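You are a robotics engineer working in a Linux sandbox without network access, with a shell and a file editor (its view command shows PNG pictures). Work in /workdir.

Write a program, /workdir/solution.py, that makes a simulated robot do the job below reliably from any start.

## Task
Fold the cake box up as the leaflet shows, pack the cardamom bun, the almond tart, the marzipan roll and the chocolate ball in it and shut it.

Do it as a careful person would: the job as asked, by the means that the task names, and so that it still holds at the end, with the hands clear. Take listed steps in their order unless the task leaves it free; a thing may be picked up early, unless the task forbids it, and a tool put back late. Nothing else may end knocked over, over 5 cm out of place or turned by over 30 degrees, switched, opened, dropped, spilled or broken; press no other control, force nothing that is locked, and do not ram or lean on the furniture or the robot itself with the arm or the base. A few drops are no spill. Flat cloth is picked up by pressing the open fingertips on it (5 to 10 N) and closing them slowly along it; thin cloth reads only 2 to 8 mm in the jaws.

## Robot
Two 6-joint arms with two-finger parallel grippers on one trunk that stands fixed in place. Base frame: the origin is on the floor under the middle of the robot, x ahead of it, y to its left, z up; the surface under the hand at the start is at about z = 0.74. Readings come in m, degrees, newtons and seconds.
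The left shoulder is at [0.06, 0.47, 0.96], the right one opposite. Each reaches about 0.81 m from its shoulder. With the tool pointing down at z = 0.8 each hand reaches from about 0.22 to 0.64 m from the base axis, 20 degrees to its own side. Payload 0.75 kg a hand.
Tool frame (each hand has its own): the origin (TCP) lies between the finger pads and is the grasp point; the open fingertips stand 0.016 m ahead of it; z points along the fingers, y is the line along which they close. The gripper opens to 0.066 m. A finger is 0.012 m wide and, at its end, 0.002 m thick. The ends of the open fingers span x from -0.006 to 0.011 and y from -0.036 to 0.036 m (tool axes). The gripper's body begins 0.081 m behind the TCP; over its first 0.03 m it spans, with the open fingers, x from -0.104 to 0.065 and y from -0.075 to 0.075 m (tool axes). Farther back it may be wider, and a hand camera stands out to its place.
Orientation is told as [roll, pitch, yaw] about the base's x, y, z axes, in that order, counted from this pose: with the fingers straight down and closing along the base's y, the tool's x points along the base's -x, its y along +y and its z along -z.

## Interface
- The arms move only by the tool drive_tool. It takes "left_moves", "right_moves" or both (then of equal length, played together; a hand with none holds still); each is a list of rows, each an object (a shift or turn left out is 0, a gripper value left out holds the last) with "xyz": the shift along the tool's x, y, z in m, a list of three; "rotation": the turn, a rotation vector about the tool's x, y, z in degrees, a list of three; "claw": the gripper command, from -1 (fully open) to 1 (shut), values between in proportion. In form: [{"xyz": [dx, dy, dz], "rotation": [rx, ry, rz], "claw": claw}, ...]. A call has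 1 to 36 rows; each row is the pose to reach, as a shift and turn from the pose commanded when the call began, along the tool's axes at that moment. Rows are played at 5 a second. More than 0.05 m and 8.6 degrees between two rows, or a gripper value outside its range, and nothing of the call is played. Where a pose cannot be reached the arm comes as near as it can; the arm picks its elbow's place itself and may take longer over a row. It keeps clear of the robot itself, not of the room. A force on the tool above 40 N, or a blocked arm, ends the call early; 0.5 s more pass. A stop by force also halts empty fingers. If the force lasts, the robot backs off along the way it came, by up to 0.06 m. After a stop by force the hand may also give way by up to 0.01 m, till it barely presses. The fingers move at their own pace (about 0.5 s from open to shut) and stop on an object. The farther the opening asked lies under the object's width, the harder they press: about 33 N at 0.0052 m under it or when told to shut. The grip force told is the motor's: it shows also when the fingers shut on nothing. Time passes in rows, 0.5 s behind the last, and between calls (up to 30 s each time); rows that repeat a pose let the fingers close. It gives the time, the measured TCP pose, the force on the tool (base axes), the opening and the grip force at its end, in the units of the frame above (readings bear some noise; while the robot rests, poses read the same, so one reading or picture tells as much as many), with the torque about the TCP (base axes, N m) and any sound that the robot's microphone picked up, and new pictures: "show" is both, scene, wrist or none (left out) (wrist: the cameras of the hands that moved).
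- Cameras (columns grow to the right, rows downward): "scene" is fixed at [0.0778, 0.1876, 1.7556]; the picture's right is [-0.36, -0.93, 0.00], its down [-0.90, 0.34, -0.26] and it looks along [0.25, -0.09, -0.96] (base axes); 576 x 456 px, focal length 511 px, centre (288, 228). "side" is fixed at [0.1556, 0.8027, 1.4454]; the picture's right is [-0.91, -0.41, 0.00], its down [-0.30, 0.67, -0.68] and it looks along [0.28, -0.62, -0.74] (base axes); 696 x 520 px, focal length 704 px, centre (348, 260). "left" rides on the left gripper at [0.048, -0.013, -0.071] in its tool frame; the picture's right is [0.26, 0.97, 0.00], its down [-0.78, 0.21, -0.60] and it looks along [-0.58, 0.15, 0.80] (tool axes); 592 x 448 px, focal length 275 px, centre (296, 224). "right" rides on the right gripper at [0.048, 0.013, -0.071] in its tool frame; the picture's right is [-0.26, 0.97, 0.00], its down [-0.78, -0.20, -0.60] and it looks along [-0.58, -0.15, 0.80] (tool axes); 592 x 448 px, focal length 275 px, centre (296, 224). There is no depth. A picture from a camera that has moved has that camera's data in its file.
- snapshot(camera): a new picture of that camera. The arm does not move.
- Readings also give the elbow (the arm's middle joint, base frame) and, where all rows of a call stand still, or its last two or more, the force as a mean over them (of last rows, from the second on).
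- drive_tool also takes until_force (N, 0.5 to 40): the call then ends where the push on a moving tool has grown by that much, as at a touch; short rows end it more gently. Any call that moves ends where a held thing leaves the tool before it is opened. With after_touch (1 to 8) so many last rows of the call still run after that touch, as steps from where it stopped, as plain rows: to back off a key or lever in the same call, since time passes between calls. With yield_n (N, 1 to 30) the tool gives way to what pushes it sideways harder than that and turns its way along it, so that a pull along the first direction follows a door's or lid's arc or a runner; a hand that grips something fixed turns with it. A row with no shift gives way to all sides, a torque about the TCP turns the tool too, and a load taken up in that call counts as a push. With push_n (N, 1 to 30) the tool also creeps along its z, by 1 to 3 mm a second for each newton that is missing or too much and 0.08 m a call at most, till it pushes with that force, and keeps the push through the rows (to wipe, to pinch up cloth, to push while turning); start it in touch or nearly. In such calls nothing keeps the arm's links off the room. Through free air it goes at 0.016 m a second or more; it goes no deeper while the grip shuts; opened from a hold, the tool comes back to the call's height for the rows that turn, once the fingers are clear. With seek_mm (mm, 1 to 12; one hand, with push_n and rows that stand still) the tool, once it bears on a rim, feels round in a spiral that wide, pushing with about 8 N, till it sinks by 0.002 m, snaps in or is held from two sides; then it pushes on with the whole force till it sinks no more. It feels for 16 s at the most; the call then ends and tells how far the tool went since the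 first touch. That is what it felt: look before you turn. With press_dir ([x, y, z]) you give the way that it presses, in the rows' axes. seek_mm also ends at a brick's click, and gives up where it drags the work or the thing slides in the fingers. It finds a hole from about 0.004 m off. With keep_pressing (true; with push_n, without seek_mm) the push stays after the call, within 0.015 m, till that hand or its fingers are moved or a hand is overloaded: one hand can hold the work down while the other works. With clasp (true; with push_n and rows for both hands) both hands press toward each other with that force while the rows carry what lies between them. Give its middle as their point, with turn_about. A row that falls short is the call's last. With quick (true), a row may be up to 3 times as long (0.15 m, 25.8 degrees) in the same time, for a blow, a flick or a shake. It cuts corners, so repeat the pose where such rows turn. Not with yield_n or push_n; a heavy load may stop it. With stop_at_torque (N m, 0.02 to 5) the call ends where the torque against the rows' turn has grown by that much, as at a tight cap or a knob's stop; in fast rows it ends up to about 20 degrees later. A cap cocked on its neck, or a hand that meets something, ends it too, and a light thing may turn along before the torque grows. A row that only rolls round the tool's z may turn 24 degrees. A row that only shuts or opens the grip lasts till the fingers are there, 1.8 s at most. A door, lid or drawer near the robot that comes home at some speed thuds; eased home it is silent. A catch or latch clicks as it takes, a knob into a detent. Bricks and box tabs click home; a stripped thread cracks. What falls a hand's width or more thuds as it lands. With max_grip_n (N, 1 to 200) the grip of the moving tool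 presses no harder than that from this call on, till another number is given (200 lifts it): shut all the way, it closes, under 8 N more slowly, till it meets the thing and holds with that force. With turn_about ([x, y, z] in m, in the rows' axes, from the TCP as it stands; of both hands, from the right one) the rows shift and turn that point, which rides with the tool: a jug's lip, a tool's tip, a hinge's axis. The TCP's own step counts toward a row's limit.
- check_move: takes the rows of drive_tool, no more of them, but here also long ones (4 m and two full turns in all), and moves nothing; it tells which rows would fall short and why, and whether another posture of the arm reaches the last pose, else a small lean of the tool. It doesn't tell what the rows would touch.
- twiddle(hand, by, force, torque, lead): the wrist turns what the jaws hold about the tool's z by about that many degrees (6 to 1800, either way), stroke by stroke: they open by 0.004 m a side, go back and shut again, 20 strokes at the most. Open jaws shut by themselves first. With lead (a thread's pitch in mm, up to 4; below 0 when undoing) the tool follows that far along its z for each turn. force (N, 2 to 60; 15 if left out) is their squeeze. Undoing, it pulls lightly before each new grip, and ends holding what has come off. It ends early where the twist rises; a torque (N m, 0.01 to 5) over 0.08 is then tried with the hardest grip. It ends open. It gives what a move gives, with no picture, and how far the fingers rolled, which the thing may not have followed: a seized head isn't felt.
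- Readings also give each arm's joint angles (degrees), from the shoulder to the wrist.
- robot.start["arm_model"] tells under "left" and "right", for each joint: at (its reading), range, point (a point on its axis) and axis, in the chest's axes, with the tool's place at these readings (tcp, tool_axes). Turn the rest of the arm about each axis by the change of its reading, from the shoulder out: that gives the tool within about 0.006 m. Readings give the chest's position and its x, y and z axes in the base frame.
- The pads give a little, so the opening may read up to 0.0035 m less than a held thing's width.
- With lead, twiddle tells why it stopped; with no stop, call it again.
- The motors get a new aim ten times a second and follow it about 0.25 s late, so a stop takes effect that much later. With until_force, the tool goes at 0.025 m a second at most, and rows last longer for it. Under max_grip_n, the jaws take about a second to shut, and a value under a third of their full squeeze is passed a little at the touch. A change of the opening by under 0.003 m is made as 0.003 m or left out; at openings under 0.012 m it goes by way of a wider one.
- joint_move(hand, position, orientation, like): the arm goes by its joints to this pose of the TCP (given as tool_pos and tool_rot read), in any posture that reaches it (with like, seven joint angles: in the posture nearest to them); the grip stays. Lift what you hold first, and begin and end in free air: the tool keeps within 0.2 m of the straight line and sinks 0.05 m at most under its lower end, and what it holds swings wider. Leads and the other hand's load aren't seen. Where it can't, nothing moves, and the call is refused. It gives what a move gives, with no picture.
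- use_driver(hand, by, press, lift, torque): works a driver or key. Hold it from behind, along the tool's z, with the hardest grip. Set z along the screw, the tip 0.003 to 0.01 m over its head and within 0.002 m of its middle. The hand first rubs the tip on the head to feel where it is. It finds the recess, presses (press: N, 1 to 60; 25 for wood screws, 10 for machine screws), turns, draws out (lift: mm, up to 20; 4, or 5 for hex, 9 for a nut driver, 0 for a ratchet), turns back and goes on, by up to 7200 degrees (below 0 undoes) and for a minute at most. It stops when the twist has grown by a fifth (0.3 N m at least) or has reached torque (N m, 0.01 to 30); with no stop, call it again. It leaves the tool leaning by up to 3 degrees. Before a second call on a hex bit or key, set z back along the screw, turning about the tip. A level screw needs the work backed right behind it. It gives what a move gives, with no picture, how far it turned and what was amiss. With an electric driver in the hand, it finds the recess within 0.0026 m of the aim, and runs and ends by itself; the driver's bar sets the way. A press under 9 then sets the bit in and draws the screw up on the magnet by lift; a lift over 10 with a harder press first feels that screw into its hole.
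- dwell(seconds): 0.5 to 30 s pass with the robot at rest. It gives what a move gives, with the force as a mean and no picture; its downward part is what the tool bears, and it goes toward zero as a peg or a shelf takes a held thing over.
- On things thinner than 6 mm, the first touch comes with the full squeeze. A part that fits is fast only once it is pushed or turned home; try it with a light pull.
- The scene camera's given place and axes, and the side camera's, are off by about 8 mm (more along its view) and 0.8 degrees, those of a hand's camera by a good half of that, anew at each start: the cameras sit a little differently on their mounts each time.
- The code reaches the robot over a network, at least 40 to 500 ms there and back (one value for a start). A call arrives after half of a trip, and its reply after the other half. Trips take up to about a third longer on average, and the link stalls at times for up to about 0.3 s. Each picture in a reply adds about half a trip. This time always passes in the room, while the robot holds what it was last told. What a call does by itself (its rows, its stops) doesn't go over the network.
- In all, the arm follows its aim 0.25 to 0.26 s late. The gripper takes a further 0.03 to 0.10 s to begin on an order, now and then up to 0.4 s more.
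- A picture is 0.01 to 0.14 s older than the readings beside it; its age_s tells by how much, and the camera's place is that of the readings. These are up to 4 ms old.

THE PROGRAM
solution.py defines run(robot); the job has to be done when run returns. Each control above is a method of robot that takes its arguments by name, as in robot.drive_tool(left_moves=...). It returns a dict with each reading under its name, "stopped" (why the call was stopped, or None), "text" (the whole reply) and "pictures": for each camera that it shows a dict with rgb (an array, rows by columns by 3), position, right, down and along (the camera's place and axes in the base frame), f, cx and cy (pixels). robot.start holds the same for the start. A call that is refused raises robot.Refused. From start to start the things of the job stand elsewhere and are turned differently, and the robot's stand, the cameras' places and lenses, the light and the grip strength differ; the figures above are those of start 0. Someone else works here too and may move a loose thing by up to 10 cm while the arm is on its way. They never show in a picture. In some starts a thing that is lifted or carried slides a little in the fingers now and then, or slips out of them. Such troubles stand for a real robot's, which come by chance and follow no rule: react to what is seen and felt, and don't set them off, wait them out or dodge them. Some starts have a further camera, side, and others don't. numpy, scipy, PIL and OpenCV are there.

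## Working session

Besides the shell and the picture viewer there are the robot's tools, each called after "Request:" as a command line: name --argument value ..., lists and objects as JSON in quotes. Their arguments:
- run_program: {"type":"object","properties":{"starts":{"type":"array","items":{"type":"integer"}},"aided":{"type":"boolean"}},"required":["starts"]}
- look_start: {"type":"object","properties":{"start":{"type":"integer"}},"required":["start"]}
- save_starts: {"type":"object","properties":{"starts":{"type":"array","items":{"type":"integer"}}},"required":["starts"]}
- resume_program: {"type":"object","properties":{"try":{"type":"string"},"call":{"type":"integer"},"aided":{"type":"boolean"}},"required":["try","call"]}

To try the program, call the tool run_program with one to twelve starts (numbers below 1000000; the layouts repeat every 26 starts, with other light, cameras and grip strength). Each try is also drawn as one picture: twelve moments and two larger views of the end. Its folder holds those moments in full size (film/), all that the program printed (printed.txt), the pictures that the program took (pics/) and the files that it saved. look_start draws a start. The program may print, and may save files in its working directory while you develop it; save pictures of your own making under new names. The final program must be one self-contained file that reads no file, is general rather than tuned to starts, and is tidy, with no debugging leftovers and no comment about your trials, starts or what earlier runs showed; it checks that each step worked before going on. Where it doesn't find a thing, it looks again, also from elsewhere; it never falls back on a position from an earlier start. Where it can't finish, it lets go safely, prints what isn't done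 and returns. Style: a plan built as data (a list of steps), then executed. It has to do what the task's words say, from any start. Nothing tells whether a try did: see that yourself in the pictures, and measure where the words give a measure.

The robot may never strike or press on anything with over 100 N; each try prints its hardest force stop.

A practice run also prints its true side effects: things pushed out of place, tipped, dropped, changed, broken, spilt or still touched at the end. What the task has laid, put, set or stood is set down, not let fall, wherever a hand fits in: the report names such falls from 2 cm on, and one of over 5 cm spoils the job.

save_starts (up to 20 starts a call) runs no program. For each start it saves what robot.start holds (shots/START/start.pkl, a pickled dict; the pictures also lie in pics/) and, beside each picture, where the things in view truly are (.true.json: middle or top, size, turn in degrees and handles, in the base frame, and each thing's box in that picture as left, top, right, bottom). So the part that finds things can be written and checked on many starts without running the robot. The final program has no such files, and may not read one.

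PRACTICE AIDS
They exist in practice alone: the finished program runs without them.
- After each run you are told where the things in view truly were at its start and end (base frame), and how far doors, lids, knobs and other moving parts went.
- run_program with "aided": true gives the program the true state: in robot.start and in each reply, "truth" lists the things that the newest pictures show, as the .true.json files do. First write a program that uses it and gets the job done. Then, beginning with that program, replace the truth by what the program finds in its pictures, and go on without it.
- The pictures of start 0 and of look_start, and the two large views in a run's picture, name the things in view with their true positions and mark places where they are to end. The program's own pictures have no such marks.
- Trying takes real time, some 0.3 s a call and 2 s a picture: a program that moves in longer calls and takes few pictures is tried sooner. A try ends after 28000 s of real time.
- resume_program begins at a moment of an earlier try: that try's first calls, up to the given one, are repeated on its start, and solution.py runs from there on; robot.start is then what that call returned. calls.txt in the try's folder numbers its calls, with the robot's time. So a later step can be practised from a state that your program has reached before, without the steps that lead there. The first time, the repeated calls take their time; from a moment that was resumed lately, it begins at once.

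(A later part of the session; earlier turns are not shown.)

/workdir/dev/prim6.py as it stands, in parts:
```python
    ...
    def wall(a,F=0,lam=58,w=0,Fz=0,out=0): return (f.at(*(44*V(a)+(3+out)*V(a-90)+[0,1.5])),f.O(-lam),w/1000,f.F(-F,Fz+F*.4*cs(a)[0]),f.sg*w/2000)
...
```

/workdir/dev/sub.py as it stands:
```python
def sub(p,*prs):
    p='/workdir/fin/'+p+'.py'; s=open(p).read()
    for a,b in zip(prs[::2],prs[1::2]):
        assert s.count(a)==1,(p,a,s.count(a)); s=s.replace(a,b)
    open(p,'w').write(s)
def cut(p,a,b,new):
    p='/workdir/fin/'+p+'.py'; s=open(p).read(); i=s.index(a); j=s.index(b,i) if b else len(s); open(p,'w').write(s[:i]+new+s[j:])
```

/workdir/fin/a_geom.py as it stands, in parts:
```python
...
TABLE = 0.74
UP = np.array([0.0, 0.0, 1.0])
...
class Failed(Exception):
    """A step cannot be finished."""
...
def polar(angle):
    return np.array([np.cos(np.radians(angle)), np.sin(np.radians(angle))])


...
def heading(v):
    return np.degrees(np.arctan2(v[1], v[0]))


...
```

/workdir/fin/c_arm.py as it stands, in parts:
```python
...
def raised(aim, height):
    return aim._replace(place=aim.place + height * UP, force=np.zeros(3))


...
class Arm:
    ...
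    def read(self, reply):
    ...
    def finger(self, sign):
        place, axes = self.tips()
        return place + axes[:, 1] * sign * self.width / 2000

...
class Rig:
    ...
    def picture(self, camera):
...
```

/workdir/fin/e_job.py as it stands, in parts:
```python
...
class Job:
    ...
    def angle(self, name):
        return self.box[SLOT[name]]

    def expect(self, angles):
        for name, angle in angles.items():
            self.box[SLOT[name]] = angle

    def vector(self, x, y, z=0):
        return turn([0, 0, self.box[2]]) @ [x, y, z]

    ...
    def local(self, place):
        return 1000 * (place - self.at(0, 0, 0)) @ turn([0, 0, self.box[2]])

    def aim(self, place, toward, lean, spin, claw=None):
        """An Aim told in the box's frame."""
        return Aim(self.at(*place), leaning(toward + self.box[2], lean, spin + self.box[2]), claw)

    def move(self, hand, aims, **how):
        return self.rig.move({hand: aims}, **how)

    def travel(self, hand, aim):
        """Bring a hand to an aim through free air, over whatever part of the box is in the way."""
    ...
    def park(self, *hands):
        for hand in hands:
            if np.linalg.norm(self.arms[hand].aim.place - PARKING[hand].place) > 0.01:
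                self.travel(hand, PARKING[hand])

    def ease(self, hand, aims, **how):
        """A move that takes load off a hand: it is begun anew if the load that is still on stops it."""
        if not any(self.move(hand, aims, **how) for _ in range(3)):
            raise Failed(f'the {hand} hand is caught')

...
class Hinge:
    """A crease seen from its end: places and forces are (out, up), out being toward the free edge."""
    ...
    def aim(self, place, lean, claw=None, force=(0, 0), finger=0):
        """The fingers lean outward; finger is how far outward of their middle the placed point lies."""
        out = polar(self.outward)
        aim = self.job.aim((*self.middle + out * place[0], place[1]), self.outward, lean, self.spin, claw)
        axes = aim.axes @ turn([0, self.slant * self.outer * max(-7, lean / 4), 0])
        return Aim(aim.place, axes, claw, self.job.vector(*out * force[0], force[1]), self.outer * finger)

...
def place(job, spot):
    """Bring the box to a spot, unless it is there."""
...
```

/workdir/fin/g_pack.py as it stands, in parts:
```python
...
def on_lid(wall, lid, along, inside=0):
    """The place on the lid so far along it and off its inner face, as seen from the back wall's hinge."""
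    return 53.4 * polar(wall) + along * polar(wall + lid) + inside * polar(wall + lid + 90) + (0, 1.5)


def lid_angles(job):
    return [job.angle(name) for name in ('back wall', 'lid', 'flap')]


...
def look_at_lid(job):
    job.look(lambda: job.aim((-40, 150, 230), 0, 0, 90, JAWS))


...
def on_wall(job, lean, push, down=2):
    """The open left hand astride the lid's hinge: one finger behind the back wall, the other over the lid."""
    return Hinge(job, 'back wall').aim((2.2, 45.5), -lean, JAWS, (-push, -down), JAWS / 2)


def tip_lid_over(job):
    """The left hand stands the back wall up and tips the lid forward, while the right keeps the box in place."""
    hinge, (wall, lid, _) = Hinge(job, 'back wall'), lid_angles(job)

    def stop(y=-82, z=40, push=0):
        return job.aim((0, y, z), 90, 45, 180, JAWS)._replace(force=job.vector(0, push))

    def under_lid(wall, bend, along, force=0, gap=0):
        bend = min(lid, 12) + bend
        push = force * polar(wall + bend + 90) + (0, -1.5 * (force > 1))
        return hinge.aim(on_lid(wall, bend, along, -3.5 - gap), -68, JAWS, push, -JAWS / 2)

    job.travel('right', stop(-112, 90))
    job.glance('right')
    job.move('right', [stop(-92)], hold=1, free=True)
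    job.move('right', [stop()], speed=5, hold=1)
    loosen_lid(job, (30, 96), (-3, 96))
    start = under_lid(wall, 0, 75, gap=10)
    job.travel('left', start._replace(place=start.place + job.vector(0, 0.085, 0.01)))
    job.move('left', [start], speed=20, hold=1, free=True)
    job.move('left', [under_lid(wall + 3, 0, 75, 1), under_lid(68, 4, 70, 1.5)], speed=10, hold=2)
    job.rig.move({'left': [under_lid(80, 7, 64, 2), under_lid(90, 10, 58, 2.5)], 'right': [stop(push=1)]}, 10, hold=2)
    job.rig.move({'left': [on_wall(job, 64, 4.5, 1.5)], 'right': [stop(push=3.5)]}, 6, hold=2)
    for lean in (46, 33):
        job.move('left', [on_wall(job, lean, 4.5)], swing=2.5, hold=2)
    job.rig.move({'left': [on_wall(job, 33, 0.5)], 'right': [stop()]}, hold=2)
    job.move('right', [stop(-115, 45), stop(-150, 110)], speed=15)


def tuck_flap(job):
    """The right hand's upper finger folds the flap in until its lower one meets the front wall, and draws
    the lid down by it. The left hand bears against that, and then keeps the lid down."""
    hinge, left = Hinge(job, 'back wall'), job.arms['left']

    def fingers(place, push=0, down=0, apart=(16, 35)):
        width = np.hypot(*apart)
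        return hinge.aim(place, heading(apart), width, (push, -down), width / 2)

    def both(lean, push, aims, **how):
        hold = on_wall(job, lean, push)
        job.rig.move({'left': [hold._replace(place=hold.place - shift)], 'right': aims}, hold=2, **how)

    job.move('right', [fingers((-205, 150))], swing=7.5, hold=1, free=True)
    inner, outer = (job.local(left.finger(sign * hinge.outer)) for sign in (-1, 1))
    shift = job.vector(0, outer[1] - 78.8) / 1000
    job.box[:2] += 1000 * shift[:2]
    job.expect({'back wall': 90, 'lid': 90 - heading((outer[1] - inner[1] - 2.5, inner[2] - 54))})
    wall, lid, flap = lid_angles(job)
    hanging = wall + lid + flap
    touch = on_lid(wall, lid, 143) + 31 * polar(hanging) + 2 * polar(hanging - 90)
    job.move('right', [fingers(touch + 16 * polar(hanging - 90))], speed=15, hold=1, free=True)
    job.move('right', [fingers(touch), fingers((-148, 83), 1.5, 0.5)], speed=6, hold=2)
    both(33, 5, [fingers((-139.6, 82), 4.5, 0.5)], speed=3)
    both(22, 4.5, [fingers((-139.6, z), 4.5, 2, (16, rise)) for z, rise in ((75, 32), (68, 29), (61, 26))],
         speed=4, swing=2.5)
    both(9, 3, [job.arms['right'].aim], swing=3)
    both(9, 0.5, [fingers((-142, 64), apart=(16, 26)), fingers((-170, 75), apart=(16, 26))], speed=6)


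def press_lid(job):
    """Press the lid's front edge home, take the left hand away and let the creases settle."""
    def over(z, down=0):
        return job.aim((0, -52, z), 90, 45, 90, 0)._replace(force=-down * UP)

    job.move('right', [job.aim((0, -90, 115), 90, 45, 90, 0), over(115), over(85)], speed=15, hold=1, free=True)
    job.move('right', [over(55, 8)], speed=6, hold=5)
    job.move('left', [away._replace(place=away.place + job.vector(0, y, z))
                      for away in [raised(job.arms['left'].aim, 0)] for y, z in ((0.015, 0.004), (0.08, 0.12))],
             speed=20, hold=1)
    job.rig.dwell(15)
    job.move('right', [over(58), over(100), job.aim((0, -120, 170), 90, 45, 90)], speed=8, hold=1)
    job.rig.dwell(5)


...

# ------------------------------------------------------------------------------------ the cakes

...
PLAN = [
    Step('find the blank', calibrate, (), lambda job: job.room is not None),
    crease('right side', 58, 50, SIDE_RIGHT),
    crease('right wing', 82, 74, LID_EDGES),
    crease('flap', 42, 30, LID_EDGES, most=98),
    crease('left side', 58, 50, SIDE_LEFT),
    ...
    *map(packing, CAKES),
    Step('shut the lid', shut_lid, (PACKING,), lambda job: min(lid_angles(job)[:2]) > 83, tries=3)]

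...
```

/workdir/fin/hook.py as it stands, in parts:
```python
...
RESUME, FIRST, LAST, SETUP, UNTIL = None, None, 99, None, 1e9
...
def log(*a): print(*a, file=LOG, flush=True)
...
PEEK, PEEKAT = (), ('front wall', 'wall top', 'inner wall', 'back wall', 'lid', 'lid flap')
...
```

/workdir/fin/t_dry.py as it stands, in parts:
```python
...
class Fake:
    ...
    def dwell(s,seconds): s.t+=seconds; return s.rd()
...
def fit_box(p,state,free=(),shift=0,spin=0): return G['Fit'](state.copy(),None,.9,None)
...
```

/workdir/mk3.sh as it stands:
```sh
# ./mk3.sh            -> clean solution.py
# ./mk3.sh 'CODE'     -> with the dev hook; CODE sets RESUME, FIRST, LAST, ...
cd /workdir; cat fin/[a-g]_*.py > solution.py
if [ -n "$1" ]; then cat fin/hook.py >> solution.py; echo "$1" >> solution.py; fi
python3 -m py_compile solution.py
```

View /workdir/v/a.png

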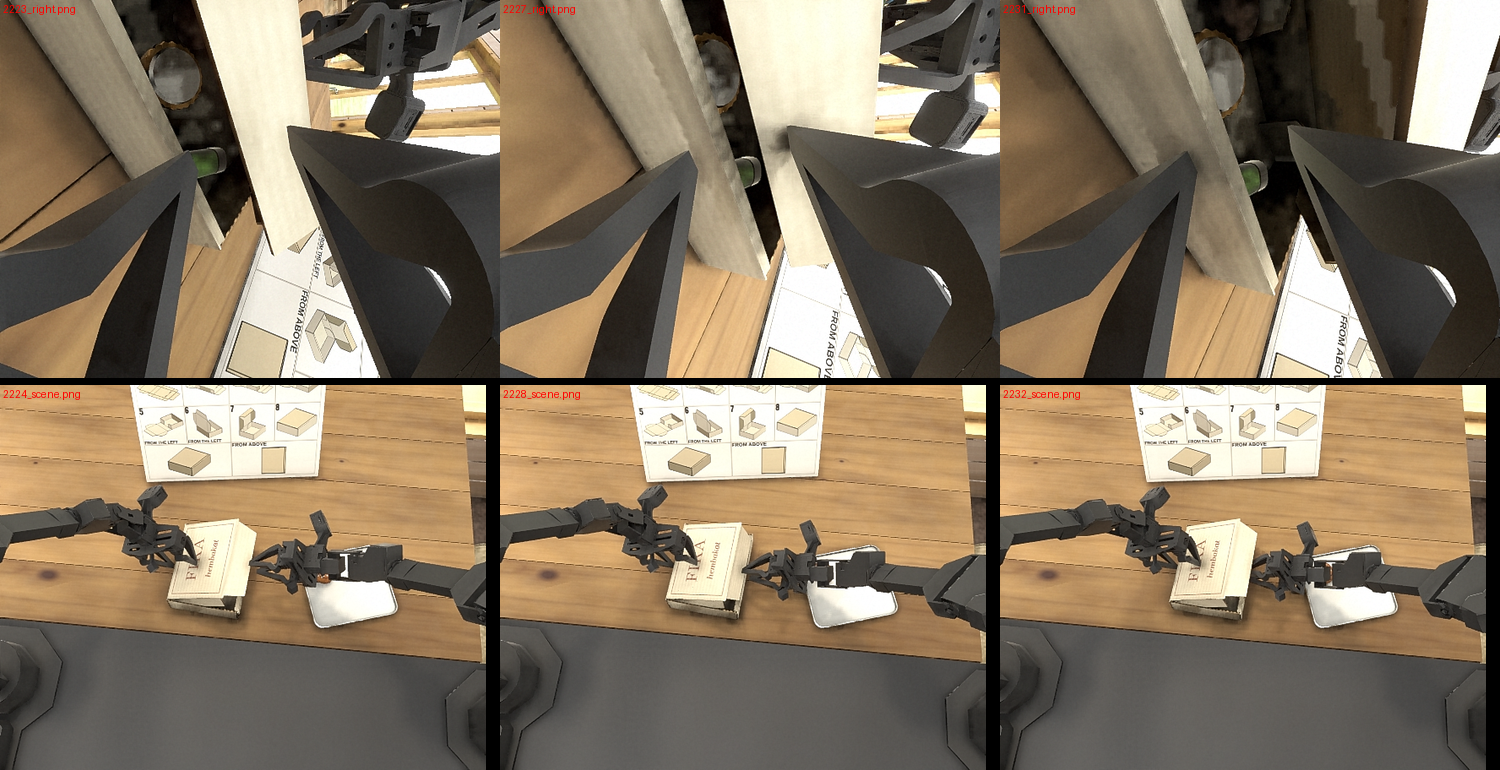

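```bash
cd /workdir && cat > /tmp/ed2.py <<'E'
exec(open('/workdir/dev/sub.py').read())
cut('g_pack','def tuck_flap(job):','def press_lid(job):','''def lid_rise(job):
    """The lid's slope, as the left hand astride its hinge feels it."""
    inner, outer = (job.local(job.arms['left'].finger(sign)) for sign in (-1, 1))
    return heading((outer[1] - inner[1] - 2.5, inner[2] - 54))


def tuck_flap(job):
    """The right hand's upper finger folds the flap in until its lower one meets the front wall. The left
    hand bears against that and lowers the lid. True if the flap has gone in."""
    hinge, lean = Hinge(job, 'back wall'), 30

    def fingers(place, push=0, drop=42):
        width = np.hypot(17.5, drop)
        return hinge.aim(place, heading((17.5, drop)), width, (push, 0), width / 2)

    def lower(rise, push, aim):
        nonlocal lean
        for _ in range(4):
            lean = np.clip(lean + 0.9 * (rise - lid_rise(job)), rise - 8, 36)
            hold = on_wall(job, lean, max(0.5, push - 0.7))
            hold = hold._replace(place=hold.place - shift)
            job.rig.move({'left': [hold], 'right': [aim]}, speed=5, swing=2.5, hold=1)
            if lid_rise(job) < rise + 2:
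                return
        raise Failed('the lid does not go down')

    shift, flap = np.zeros(3), job.angle('flap')
    lower(25, 0, fingers((-205, 150)))
    shift = job.vector(0, job.local(job.arms['left'].finger(1))[1] - 78.8) / 1000
    job.box[:2] += 1000 * shift[:2]
    lid = 90 - lid_rise(job)
    hanging = 90 + lid + flap
    touch = on_lid(90, lid, 143) + 27 * polar(hanging) + 2 * polar(hanging - 90)
    job.move('right', [fingers(touch + 16 * polar(hanging - 90))], speed=15, hold=1, free=True)
    job.move('right', [fingers(touch)], speed=8)
    lower(24, 2, fingers((-145, 92), 2))
    lower(24, 4.5, fingers((-138, 90), 4.5))
    for rise, height in ((19, 78), (13, 65)):
        lower(rise, 4.5, fingers((-138, height), 4.5, height - 42))
    lower(12, 0, fingers((-146, 67), 0, 23))
    job.move('right', [fingers((-185, 85), 0, 40), fingers((-205, 130))], speed=15, hold=1)
    job.expect({'back wall': 89, 'lid': 91 - lid_rise(job), 'flap': 100})
    pictures = [job.rig.picture('right'), job.rig.picture('scene')]
    job.box = fit_box(pictures, job.box, [{'lid': (69, 90), 'flap': (30, 111)}]).state
    return job.angle('flap') > 82


''')
sub('g_pack','''    for lean in (46, 33):
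        job.move('left', [on_wall(job, lean, 4.5)], swing=2.5, hold=2)
    job.rig.move({'left': [on_wall(job, 33, 0.5)], 'right': [stop()]}, hold=2)
''','''    for lean in (46, 30):
        job.move('left', [on_wall(job, lean, 4.5)], swing=2.5, hold=2)
    job.rig.move({'left': [on_wall(job, 30, 0.5)], 'right': [stop()]}, hold=2)
''','''    tuck_flap(job)
    press_lid(job)
''','''    if not any(tuck_flap(job) for _ in range(3)):
        raise Failed('the flap does not go in')
    press_lid(job)
''','''    job.move('right', [job.aim((0, -90, 115), 90, 45, 90, 0), over(115), over(85)], speed=15, hold=1, free=True)
''','''    job.move('right', [over(130), over(100)], speed=15, hold=1, free=True)
''')
E
python3 /tmp/ed2.py; python3 fin/t_dry.py 380 160 2 | tail -12
cat > dev/x3.py <<'E'
def fix(job):
    PLAN[21]=PLAN[21]._replace(tries=1)
_lr=lid_rise
def lid_rise(job):
    r=_lr(job); log('  RISE %.1f'%r); return r
RESUME='079_start48/2097';FIRST=21;SETUP=fix;PEEK=('tuck_flap','press_lid');PEEKAT=('back wall','lid','lid flap')
E
./mk3.sh "$(cat dev/x3.py)"
```

```text
The box is folded, packed and shut.
--- NEAR ['q2'] right [0.361 0.141 0.752] [65. 67. 37. -5. 50. 11.]
--- NEAR ['q2'] right [0.291 0.155 0.766] [ 63.  67.  35.  24.  59. -56.]
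dry 1619 s 1307 calls /tmp/tmpgfufrv69
```

Request:
resume_program --try "079_start48" --call 2097 --aided true

```text
start 48: the program ran to its end; ended at 2083 s after 96 calls; force stops 0; side effects: cake bun broken; picture: runs/081_start48/film.png
truly, at the start (base frame, m): cake box middle [0.378, 0.155, 0.741], turned 2.0 degrees; cardamom bun middle [0.369, -0.141, 0.757], turned -163.0 degrees; cake box inside top [0.378, 0.156, 0.743], turned 2.0 degrees; almond tart middle [0.316, -0.253, 0.757], turned -79.0 degrees; marzipan roll middle [0.399, -0.229, 0.756], turned -68.0 degrees; chocolate ball middle [0.288, -0.162, 0.759], turned -163.0 degrees; cake box front wall middle [0.381, 0.052, 0.741], turned to -0.0 degrees (shut 90.0, open 0.0); cake box left side middle [0.26, 0.151, 0.741], turned to -0.0 degrees (shut 90.0, open 0.0); cake box wall top middle [0.382, 0.022, 0.741], turned to -0.0 degrees (shut 90.0, open 0.0); cake box left front ear middle [0.263, 0.049, 0.741], turned to -0.0 degrees (shut 90.0, open 0.0); cake box inner wall middle [0.383, -0.008, 0.741], turned to -0.0 degrees (shut 90.0, open 0.0); cake tray middle [0.344, -0.198, 0.745], turned -163.0 degrees; cake box back wall middle [0.375, 0.258, 0.741], turned to -0.0 degrees (shut 90.0, open 0.0); cake box right side middle [0.496, 0.159, 0.741], turned to -0.0 degrees (shut 90.0, open 0.0); cake box right front ear middle [0.499, 0.056, 0.741], turned to -0.0 degrees (shut 90.0, open 0.0); cake box left back ear middle [0.257, 0.253, 0.741], turned to 0.0 degrees (shut 90.0, open 0.0)
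truly, at the end (base frame, m): cake box middle [0.343, 0.107, 0.741], turned -5.0 degrees; cardamom bun middle [0.367, -0.14, 0.757], turned -159.0 degrees; cake box inside top [0.343, 0.108, 0.743], turned -5.0 degrees; almond tart middle [0.316, 0.093, 0.756], turned -99.0 degrees; marzipan roll middle [0.389, 0.079, 0.755], turned -120.0 degrees; chocolate ball middle [0.293, 0.149, 0.758], turned 159.0 degrees; cake tray middle [0.344, -0.198, 0.745], turned -163.0 degrees; cake box left back ear middle [0.287, 0.184, 0.768], turned to 90.6 degrees (shut 90.0, open 0.0); cake box back wall middle [0.349, 0.184, 0.768], turned to 87.9 degrees (shut 90.0, open 0.0); cake box right back ear middle [0.411, 0.174, 0.768], turned to 90.6 degrees (shut 90.0, open 0.0); cake box lid middle [0.344, 0.114, 0.791], turned to 94.7 degrees (shut 90.0, open 0.0); cake box left lid wing middle [0.256, 0.118, 0.771], turned to 89.3 degrees (shut 90.0, open 0.0); cake box left side middle [0.252, 0.114, 0.768], turned to 90.2 degrees (shut 90.0, open 0.0); cake box right lid wing middle [0.431, 0.104, 0.771], turned to 88.3 degrees (shut 90.0, open 0.0); cake box right side middle [0.434, 0.099, 0.768], turned to 90.1 degrees (shut 90.0, open 0.0); cake box wall top middle [0.337, 0.033, 0.795], turned to 80.7 degrees (shut 90.0, open 0.0)
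truly, parts that move: cake box front wall turns from 90 (shut) to 0 (open) degrees: -0 at the start, -0 to 90.5 on the way, 89.5 at the end; cake box left side turns from 90 (shut) to 0 (open) degrees: -0 at the start, -0 to 90.4 on the way, 90.2 at the end; cake box wall top turns from 90 (shut) to 0 (open) degrees: -0 at the start, -0 to 80.7 on the way, 80.7 at the end; cake box left front ear turns from 90 (shut) to 0 (open) degrees: -0 at the start, -0 to -0 on the way, -0 at the end; cake box inner wall turns from 90 (shut) to 0 (open) degrees: -0 at the start, -0 to 98.7 on the way, 98.4 at the end; cake box back wall turns from 90 (shut) to 0 (open) degrees: -0 at the start, -0 to 91.2 on the way, 87.9 at the end; cake box right side turns from 90 (shut) to 0 (open) degrees: -0 at the start, -0 to 90.4 on the way, 90.1 at the end; cake box right front ear turns from 90 (shut) to 0 (open) degrees: -0 at the start, -0 to -0 on the way, -0 at the end
The box is folded, packed and shut.
```

```bash
cd /workdir && cat > lid.sh <<'E'
sed -E 's/ +/ /g; s/ tilt/ t/; s/back wall=/W/; s/lid flap=/F/; s/lid=/L/' $1/log.txt | awk '/=== STEP 21/{f=1} f' | grep -v "tip_lid_over" | cut -c1-${2:-150}
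E
sh lid.sh $(ls -d runs/* | tail -1) | head -100
```

```text
=== STEP 21 shut the lid 2097 t1980
 FIT 2100 ['r'] 5 match 0.55 2.7 -4.0 -1.2 cpu 0.0
 FIT 2101 ['s'] 10 match 0.77 2.3 -1.9 -0.8 cpu 0.0
GLANCE r 2101 t1984 338 109 -6 d -2.0 3.8 1.3 fw90 iw179 bw40 l3 f56 rs90 rfe90 rbe95(+3) rw88(-3) ls90 lfe90 lbe95 lw89 
 RISE 27.5
 2127 lower<tuck_flap l 2019.1 [-2.0 71.6 50.2] e -2.1 -6.7 5.4 / -1.5 -0.4 -0.1 ff -0 -0 -2 F 1 2 -4 b 3 w 65.9 0.1
 2127 lower<tuck_flap r 2019.1 [-1.0 -126.3 153.2] e -1.1 2.2 2.8 / 0.5 0.3 0.5 ff 0 0 0 F 2 3 4 b -1 w 46.1 0.0
 PEEK W90.7 L62.3 F56.3 t 0 343 109 -5
 RISE 27.4
 RISE 27.4
 2131 lower<tuck_flap l 2020.6 [-2.7 72.8 49.9] e -2.7 -5.5 5.2 / -1.6 -0.3 0.3 ff -0 -0 -2 F -3 5 0 b 6 w 65.9 0.1
 2131 lower<tuck_flap r 2020.6 [-1.4 -126.4 152.8] e -1.5 2.0 2.5 / 0.4 0.4 0.5 ff 0 0 0 F 2 1 4 b -1 w 46.1 0.1
 PEEK W90.7 L64.3 F56.3 t 0 343 109 -5
 RISE 24.9
 RISE 24.9
 2135 tuck_flap<<genexpr> r 2022.6 [-0.0 -82.9 117.8] e -0.0 2.6 1.6 / 0.3 -0.0 0.2 ff 0 0 0 F -5 -9 4 b -0 w 46.1 0.0
 PEEK W90.7 L64.1 F56.3 t 0 343 109 -5
 2139 tuck_flap<<genexpr> r 2024.1 [-0.3 -75.1 103.8] e -0.2 1.8 1.2 / 0.3 -0.0 0.2 ff 0 0 0 F -5 -8 6 b 2 w 46.1 0.0
 PEEK W90.7 L63.9 F56.4 t 0 344 108 -5
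 RISE 25.5
 2143 lower<tuck_flap l 2025.9 [-4.8 75.8 51.6] e -4.7 -8.5 7.1 / -2.0 0.3 0.1 ff -0 -1 -2 F -9 8 4 b 2 w 65.9 0.1
 2143 lower<tuck_flap r 2025.9 [-0.8 -64.9 95.7] e -0.9 3.7 3.5 / 0.6 0.0 -0.1 ff 0 2 0 F -5 -12 6 b 0 w 45.8 0.0
 PEEK W90.6 L64.7 F82.8 t 0 343 108 -5
 RISE 25.3
 RISE 25.3
 2147 lower<tuck_flap l 2027.5 [-7.1 72.6 50.9] e -6.6 -11.6 6.6 / -2.3 0.8 0.5 ff -0 -4 -2 F -10 18 7 b -3 w 65.9 0.1
 2147 lower<tuck_flap r 2027.5 [-2.4 -59.6 90.9] e -2.7 1.6 0.7 / -0.1 0.8 -0.1 ff 0 4 0 F -7 -24 7 b -1 w 46.1 0.2
 PEEK W90.6 L66.5 F107.4 t 0 342 106 -5
 RISE 23.9
 RISE 23.9
 2151 lower<tuck_flap l 2029.2 [-6.9 73.1 50.4] e -6.4 -11.1 6.2 / -2.4 0.7 0.6 ff -0 -4 -2 F -11 19 10 b 0 w 65.9 0.1
 2151 lower<tuck_flap r 2029.2 [-2.8 -59.8 78.1] e -3.0 1.7 0.1 / 0.1 0.4 0.1 ff 0 4 0 F -6 -22 6 b -2 w 40.0 0.0
 PEEK W90.7 L71.0 F114.3 t 0 342 106 -5
 RISE 18.9
 RISE 18.9
 2155 lower<tuck_flap l 2031.4 [-6.4 73.6 50.1] e -5.9 -10.8 5.9 / -2.4 0.6 0.7 ff -0 -4 -2 F -8 18 9 b 1 w 65.9 0.3
 2155 lower<tuck_flap r 2031.4 [-4.2 -58.8 63.9] e -4.4 2.4 -1.3 / 0.1 1.0 -0.1 ff 0 4 0 F 0 -12 -8 b -6 w 29.4 1.0
 PEEK W90.9 L76.4 F120.6 t 0 342 107 -5
 RISE 13.0
 RISE 13.0
 2159 lower<tuck_flap l 2033.1 [-5.5 77.2 47.2] e -5.3 -7.4 2.4 / -1.4 0.5 0.2 ff -0 -1 -2 F -9 8 3 b -4 w 65.9 0.0
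 2159 lower<tuck_flap r 2033.1 [-0.5 -69.0 68.5] e -0.5 0.4 1.4 / 0.3 0.2 0.4 ff 0 0 0 F 5 9 -9 b -5 w 29.1 0.0
 PEEK W87.9 L83.7 F93.5 t 0 343 107 -5
 RISE 8.4
 2163 tuck_flap<<genexpr> r 2036.0 [-0.5 -127.3 131.7] e -0.5 1.5 2.3 / 0.3 0.1 0.1 ff 0 0 0 F 6 8 -9 b -4 w 44.2 0.0
 PEEK W87.9 L83.7 F93.5 t 0 343 107 -5
 RISE 8.4
 FIT 2167 ['r', 's'] 10 match 0.98 8.8 1.3 0.2 cpu 0.3
 2169 press_lid<shut_lid r 2039.6 [-1.6 -53.5 97.6] e -1.6 -1.5 -2.4 / -0.5 0.1 0.1 ff 0 0 0 F -2 -4 5 b 2 w 0.0 25.0
 PEEK W88.0 L83.7 F93.5 t 0 343 107 -5
 2173 press_lid<shut_lid r 2043.3 [-3.0 -55.8 52.2] e -3.0 -3.8 -2.8 / -1.0 -1.2 1.5 ff 0 0 -8 F -5 -6 12 b 5 w 0.0 25.4
 PEEK W88.2 L94.4 F85.5 t 0 343 107 -5
 2177 press_lid<shut_lid l 2046.1 [-10.6 162.6 166.5] e -2.3 -0.0 1.5 / -0.9 -0.2 -0.0 ff 0 0 0 F -0 -1 -9 b -6 w 65.9 0.0
 PEEK W88.1 L94.4 F85.5 t 0 343 107 -5
 2182 press_lid<shut_lid r 2067.0 [-1.3 -120.2 172.8] e -1.3 -0.2 2.8 / 0.4 0.0 0.5 ff 0 0 0 F 7 11 -5 b -1 w 0.0 25.2
 PEEK W87.9 L94.7 F85.1 t 0 343 107 -5
 2187 travel<park r 2076.7 [-8.5 -461.1 245.6] e -0.6 -1.4 5.6 / 0.9 -0.6 -0.3 ff 0 0 0 F 10 6 1 b 3 w 65.9 0.0
 2189 travel<look l 2078.6 [-40.7 153.1 232.7] e -0.7 3.1 2.7 / -1.4 -0.4 0.7 ff 0 0 0 F 1 1 -8 b 1 w 65.9 0.0
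 FIT 2191 ['l', 's'] 10 match 0.98 -1.3 -1.5 -0.1 cpu 1.7
--- look_at_lid<shut_lid 2191 t2079 343 107 -5 d 0.1 -0.6 0.0 fw90 iw179 bw88 l95 f85(-13) rs90(+3) rfe90 rbe91(+7) rw88(-4) ls90 lfe90 lbe91(+6) lw89
=== end None 2191 t2079 343 107 -5 d 0.1 -0.6 0.0 fw90 iw179 bw88 l95 f85(-13) rs90(+3) rfe90 rbe91(+7) rw88(-4) ls90 lfe90 lbe91(+6) lw89 
 2193 travel<park l 2083.0 [-66.6 312.2 239.3] e 1.6 2.8 -0.7 / -0.5 -0.4 0.2 ff 0 0 0 F 12 -3 1 b 3 w 65.9 0.0
=== cpu 4 mem 286276
```

```bash
cd /workdir && cat > /tmp/ed3.py <<'E'
exec(open('/workdir/dev/sub.py').read())
sub('g_pack','''    lower(24, 4.5, fingers((-138, 90), 4.5))
    for rise, height in ((19, 78), (13, 65)):
        lower(rise, 4.5, fingers((-138, height), 4.5, height - 42))
''','''    for rise, height, ahead in ((24, 90, 17.5), (19, 78, 15.5), (13, 65, 12.5)):
        lower(rise, 4.5, fingers((ahead - 155.5, height), 4.5, height / 5 + height - 66, ahead))
''' .replace('height / 5 + height - 66','min(42, height - 42)'),
'''    def fingers(place, push=0, drop=42):
        width = np.hypot(17.5, drop)
        return hinge.aim(place, heading((17.5, drop)), width, (push, 0), width / 2)
''','''    def fingers(place, push=0, above=42, ahead=17.5):
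        """The upper fingertip is at a place, so far above and ahead of the lower one."""
        width = np.hypot(ahead, above)
        return hinge.aim(place, heading((ahead, above)), width, (push, 0), width / 2)
''','fingers((-146, 67), 0, 23))','fingers((-148, 67), 0, 23, 12.5))',
'''.state
    return job.angle('flap') > 82
''','''.state
    return tucked(job)
''','''def tuck_flap(job):''','''def tucked(job):
    return job.angle('lid') > 72 and job.angle('flap') > 80


def shut(job):
    wall, lid, _ = lid_angles(job)
    return wall > 83 and wall + lid > 176.5


def tuck_flap(job):''','lambda job: min(lid_angles(job)[:2]) > 83, tries=3)]','shut)]')
cut('g_pack','def press_lid(job):','# ------------------------------------------------------------------------------------ the cakes','''def press_lid(job):
    """Press the lid's front edge home, take the left hand away and let the creases settle."""
    def over(z, down=0):
        return job.aim((0, -52, z), 90, 45, 90, 0)._replace(force=-down * UP)

    job.travel('right', over(115))
    job.move('right', [over(85), over(55, 8)], speed=6, hold=5)
    away = raised(job.arms['left'].aim, 0)
    if away.place[2] < TABLE + 0.1:
        job.ease('left', [away._replace(place=away.place + job.vector(0, y, z))
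                          for y, z in ((0.015, 0.004), (0.08, 0.12))], speed=20, hold=1)
    job.rig.dwell(15)
    job.ease('right', [over(58), over(100), job.aim((0, -120, 170), 90, 45, 90)], speed=8, hold=1)
    job.rig.dwell(5)


def shut_lid(job, spot):
    if tucked(job):
        job.park('left')
    else:
        place(job, spot)
        tip_lid_over(job)
        if not any(tuck_flap(job) for _ in range(3)):
            raise Failed('the flap does not go in')
    press_lid(job)
    job.expect({'back wall': 88, 'lid': 92, 'flap': 88})
    job.loose = [{'back wall': (30, 96), 'lid': (30, 99)}, {'flap': (30, 96)}]
    look_at_lid(job)


''')
E
python3 /tmp/ed3.py; python3 fin/t_dry.py 380 160 2 | tail -12
python3 - <<'E'
s=open('/workdir/dev/x1.py').read(); s=s[:s.index('PLAN1=')]
s+='''_lr=lid_rise
def lid_rise(job):
    r=_lr(job); log('  RISE %.1f'%r); return r
UNTIL=3000
'''
open('/workdir/dev/x4.py','w').write(s)
E
./mk3.sh "$(cat dev/x4.py)"
```

```text
The box is folded, packed and shut.
--- NEAR ['q2'] right [0.361 0.141 0.752] [65. 67. 37. -5. 50. 11.]
--- NEAR ['q2'] right [0.291 0.155 0.766] [ 63.  67.  35.  24.  59. -56.]
dry 1621 s 1307 calls /tmp/tmpvseejwsj
```

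Request:
run_program --starts '[130,133,136,138,139,142,143,144,148,150,151,154]' --aided true

```text
start 130: the program ran to its end; ended at 2533 s after 1934 calls; force stops 28, the hardest at 55 N; side effects: none; picture: runs/082_start130/film.png
truly, at the start (base frame, m): cake box middle [0.313, 0.167, 0.741], turned -15.0 degrees; cardamom bun middle [0.471, -0.09, 0.757], turned -157.0 degrees; cake box inside top [0.313, 0.169, 0.743], turned -15.0 degrees; almond tart middle [0.43, -0.207, 0.757], turned -73.0 degrees; marzipan roll middle [0.51, -0.175, 0.756], turned -62.0 degrees; chocolate ball middle [0.393, -0.12, 0.759], turned -157.0 degrees; cake tray middle [0.452, -0.149, 0.745], turned -157.0 degrees; cake box front wall middle [0.286, 0.068, 0.741], turned to -0.0 degrees (shut 90.0, open 0.0); cake box wall top middle [0.278, 0.039, 0.741], turned to -0.0 degrees (shut 90.0, open 0.0); cake box right front ear middle [0.4, 0.037, 0.741], turned to -0.0 degrees (shut 90.0, open 0.0); cake box right side middle [0.427, 0.136, 0.741], turned to -0.0 degrees (shut 90.0, open 0.0); cake box inner wall middle [0.27, 0.01, 0.741], turned to -0.0 degrees (shut 90.0, open 0.0); cake box left front ear middle [0.172, 0.099, 0.741], turned to -0.0 degrees (shut 90.0, open 0.0); cake box back wall middle [0.34, 0.267, 0.741], turned to -0.0 degrees (shut 90.0, open 0.0); cake box left side middle [0.199, 0.198, 0.741], turned to -0.0 degrees (shut 90.0, open 0.0); cake box right back ear middle [0.453, 0.235, 0.741], turned to 0.0 degrees (shut 90.0, open 0.0)
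truly, at the end (base frame, m): cake box middle [0.332, 0.111, 0.742], turned -4.0 degrees; cardamom bun middle [0.471, -0.09, 0.757], turned -157.0 degrees; cake box inside top [0.332, 0.112, 0.743], turned -4.0 degrees; almond tart middle [0.43, -0.207, 0.757], turned -73.0 degrees; marzipan roll middle [0.51, -0.175, 0.756], turned -62.0 degrees; chocolate ball middle [0.393, -0.12, 0.759], turned -157.0 degrees; cake box lid flap middle [0.354, 0.399, 0.756], turned to 40.9 degrees (shut 90.0, open 0.0); cake box left lid wing middle [0.26, 0.321, 0.762], turned to 87.3 degrees (shut 90.0, open 0.0); cake box lid middle [0.347, 0.311, 0.741], turned to 0.0 degrees (shut 90.0, open 0.0); cake box right lid wing middle [0.44, 0.308, 0.761], turned to 72.0 degrees (shut 90.0, open 0.0); cake box left back ear middle [0.273, 0.193, 0.771], turned to 82.2 degrees (shut 90.0, open 0.0); cake box back wall middle [0.34, 0.214, 0.742], turned to -0.0 degrees (shut 90.0, open 0.0); cake box right back ear middle [0.401, 0.184, 0.769], turned to 80.5 degrees (shut 90.0, open 0.0); cake tray middle [0.452, -0.149, 0.745], turned -157.0 degrees; cake box left side middle [0.238, 0.118, 0.768], turned to 84.0 degrees (shut 90.0, open 0.0); cake box inner wall middle [0.323, -0.013, 0.782], turned to 69.3 degrees (shut 90.0, open 0.0)
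truly, parts that move: cake box front wall turns from 90 (shut) to 0 (open) degrees: -0 at the start, -0.1 to 90.5 on the way, 12.4 at the end; cake box wall top turns from 90 (shut) to 0 (open) degrees: -0 at the start, -0.3 to 59.6 on the way, 29.6 at the end; cake box right front ear turns from 90 (shut) to 0 (open) degrees: -0 at the start, -35.2 to 144.4 on the way, 82.5 at the end; cake box right side turns from 90 (shut) to 0 (open) degrees: -0 at the start, -0 to 148.8 on the way, 88.4 at the end; cake box inner wall turns from 90 (shut) to 0 (open) degrees: -0 at the start, -0.1 to 132.3 on the way, 69.3 at the end; cake box left front ear turns from 90 (shut) to 0 (open) degrees: -0 at the start, -30.1 to 148.7 on the way, 67.9 at the end; cake box back wall turns from 90 (shut) to 0 (open) degrees: -0 at the start, -0.3 to 0.2 on the way, -0 at the end; cake box left side turns from 90 (shut) to 0 (open) degrees: -0 at the start, -0 to 148.8 on the way, 84 at the end
Could not roll the inner wall over and click it home: the right hand is caught.
Not done: roll the inner wall over and click it home; set the back ears square; raise the back wall and lid; pack the cardamom bun; pack the almond tart; pack the marzipan roll; pack the chocolate ball; shut the lid

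start 133: the program ran to its end; ended at 2779 s after 2504 calls; force stops 20, the hardest at 59 N; side effects: none; picture: runs/082_start133/film.png
truly, at the start (base frame, m): cake box middle [0.373, 0.099, 0.741], turned -2.0 degrees; cardamom bun middle [0.399, -0.226, 0.757], turned -41.0 degrees; cake box inside top [0.373, 0.101, 0.743], turned -2.0 degrees; almond tart middle [0.521, -0.211, 0.757], turned 43.0 degrees; marzipan roll middle [0.457, -0.154, 0.756], turned 54.0 degrees; chocolate ball middle [0.459, -0.283, 0.759], turned -41.0 degrees; cake tray middle [0.46, -0.217, 0.745], turned -41.0 degrees; cake box left front ear middle [0.252, 0.0, 0.741], turned to -0.0 degrees (shut 90.0, open 0.0); cake box left side middle [0.255, 0.103, 0.741], turned to -0.0 degrees (shut 90.0, open 0.0); cake box front wall middle [0.37, -0.004, 0.741], turned to -0.0 degrees (shut 90.0, open 0.0); cake box wall top middle [0.369, -0.034, 0.741], turned to -0.0 degrees (shut 90.0, open 0.0); cake box inner wall middle [0.368, -0.063, 0.741], turned to -0.0 degrees (shut 90.0, open 0.0); cake box left back ear middle [0.258, 0.205, 0.741], turned to 0.0 degrees (shut 90.0, open 0.0); cake box back wall middle [0.376, 0.203, 0.741], turned to -0.0 degrees (shut 90.0, open 0.0); cake box right front ear middle [0.488, -0.007, 0.741], turned to -0.0 degrees (shut 90.0, open 0.0); cake box right side middle [0.491, 0.096, 0.741], turned to -0.0 degrees (shut 90.0, open 0.0)
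truly, at the end (base frame, m): cake box middle [0.334, 0.121, 0.742], turned -4.0 degrees; cardamom bun middle [0.399, -0.226, 0.757], turned -41.0 degrees; cake box inside top [0.334, 0.123, 0.743], turned -4.0 degrees; almond tart middle [0.521, -0.211, 0.757], turned 43.0 degrees; marzipan roll middle [0.457, -0.154, 0.756], turned 54.0 degrees; chocolate ball middle [0.459, -0.283, 0.759], turned -41.0 degrees; cake box lid flap middle [0.353, 0.406, 0.759], turned to 54.3 degrees (shut 90.0, open 0.0); cake box left lid wing middle [0.261, 0.331, 0.762], turned to 90.2 degrees (shut 90.0, open 0.0); cake box lid middle [0.347, 0.322, 0.741], turned to 0.0 degrees (shut 90.0, open 0.0); cake box right lid wing middle [0.435, 0.319, 0.762], turned to 88.5 degrees (shut 90.0, open 0.0); cake box left back ear middle [0.276, 0.202, 0.769], turned to 82.6 degrees (shut 90.0, open 0.0); cake box back wall middle [0.34, 0.224, 0.742], turned to -0.0 degrees (shut 90.0, open 0.0); cake tray middle [0.46, -0.217, 0.745], turned -41.0 degrees; cake box right back ear middle [0.403, 0.195, 0.769], turned to 79.3 degrees (shut 90.0, open 0.0); cake box left side middle [0.241, 0.128, 0.768], turned to 88.0 degrees (shut 90.0, open 0.0); cake box right side middle [0.426, 0.115, 0.768], turned to 87.0 degrees (shut 90.0, open 0.0)
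truly, parts that move: cake box left front ear turns from 90 (shut) to 0 (open) degrees: -0 at the start, -39.1 to 150.4 on the way, 86.2 at the end; cake box left side turns from 90 (shut) to 0 (open) degrees: -0 at the start, -0 to 149.4 on the way, 88 at the end; cake box front wall turns from 90 (shut) to 0 (open) degrees: -0 at the start, -0.1 to 90.8 on the way, 51.1 at the end; cake box wall top turns from 90 (shut) to 0 (open) degrees: -0 at the start, -0.2 to 60.3 on the way, 33.4 at the end; cake box inner wall turns from 90 (shut) to 0 (open) degrees: -0 at the start, -0 to 125.9 on the way, 73.4 at the end; cake box left back ear turns from 90 (shut) to 0 (open) degrees: 0 at the start, -39.1 to 146.7 on the way, 82.6 at the end; cake box back wall turns from 90 (shut) to 0 (open) degrees: -0 at the start, -0.4 to 0.9 on the way, -0 at the end; cake box right front ear turns from 90 (shut) to 0 (open) degrees: -0 at the start, -28.2 to 144.1 on the way, 84.9 at the end
Could not roll the inner wall over and click it home: the box has been moved.
Not done: roll the inner wall over and click it home; set the back ears square; raise the back wall and lid; pack the cardamom bun; pack the almond tart; pack the marzipan roll; pack the chocolate ball; shut the lid

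start 136: the program ran to its end; ended at 2580 s after 2491 calls; force stops 14, the hardest at 51 N; side effects: none; picture: runs/082_start136/film.png
truly, at the start (base frame, m): cake box middle [0.418, 0.093, 0.741], turned 12.0 degrees; cardamom bun middle [0.453, -0.172, 0.757], turned -106.0 degrees; cake box inside top [0.418, 0.094, 0.743], turned 12.0 degrees; almond tart middle [0.517, -0.277, 0.757], turned -22.0 degrees; marzipan roll middle [0.543, -0.195, 0.756], turned -11.0 degrees; chocolate ball middle [0.426, -0.25, 0.759], turned -106.0 degrees; cake box left side middle [0.303, 0.069, 0.741], turned to 0.0 degrees (shut 90.0, open 0.0); cake tray middle [0.486, -0.223, 0.745], turned -106.0 degrees; cake box left front ear middle [0.324, -0.032, 0.741], turned to -0.0 degrees (shut 90.0, open 0.0); cake box left back ear middle [0.282, 0.169, 0.741], turned to 0.0 degrees (shut 90.0, open 0.0); cake box front wall middle [0.439, -0.008, 0.741], turned to -0.0 degrees (shut 90.0, open 0.0); cake box wall top middle [0.445, -0.038, 0.741], turned to -0.0 degrees (shut 90.0, open 0.0); cake box inner wall middle [0.451, -0.067, 0.741], turned to -0.0 degrees (shut 90.0, open 0.0); cake box back wall middle [0.398, 0.194, 0.741], turned to -0.0 degrees (shut 90.0, open 0.0); cake box left lid wing middle [0.272, 0.271, 0.741], turned to 0.0 degrees (shut 90.0, open 0.0); cake box right side middle [0.534, 0.117, 0.741], turned to -0.0 degrees (shut 90.0, open 0.0)
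truly, at the end (base frame, m): cake box middle [0.339, 0.119, 0.741], turned -5.0 degrees; cardamom bun middle [0.366, 0.153, 0.756], turned -23.0 degrees; cake box inside top [0.339, 0.121, 0.743], turned -5.0 degrees; almond tart middle [0.519, -0.279, 0.757], turned -24.0 degrees; marzipan roll middle [0.543, -0.195, 0.756], turned -11.0 degrees; chocolate ball middle [0.426, -0.25, 0.759], turned -106.0 degrees; cake box lid flap middle [0.356, 0.332, 0.899], turned to 54.6 degrees (shut 90.0, open 0.0); cake box left lid wing middle [0.262, 0.281, 0.843], turned to 82.3 degrees (shut 90.0, open 0.0); cake box lid middle [0.352, 0.286, 0.827], turned to 4.6 degrees (shut 90.0, open 0.0); cake box right lid wing middle [0.439, 0.267, 0.843], turned to 87.7 degrees (shut 90.0, open 0.0); cake box back wall middle [0.347, 0.215, 0.759], turned to 40.6 degrees (shut 90.0, open 0.0); cake box left back ear middle [0.282, 0.194, 0.768], turned to 94.9 degrees (shut 90.0, open 0.0); cake tray middle [0.486, -0.223, 0.745], turned -106.0 degrees; cake box right back ear middle [0.407, 0.184, 0.768], turned to 95.5 degrees (shut 90.0, open 0.0); cake box left side middle [0.248, 0.126, 0.768], turned to 89.9 degrees (shut 90.0, open 0.0); cake box right side middle [0.43, 0.112, 0.768], turned to 90.0 degrees (shut 90.0, open 0.0)
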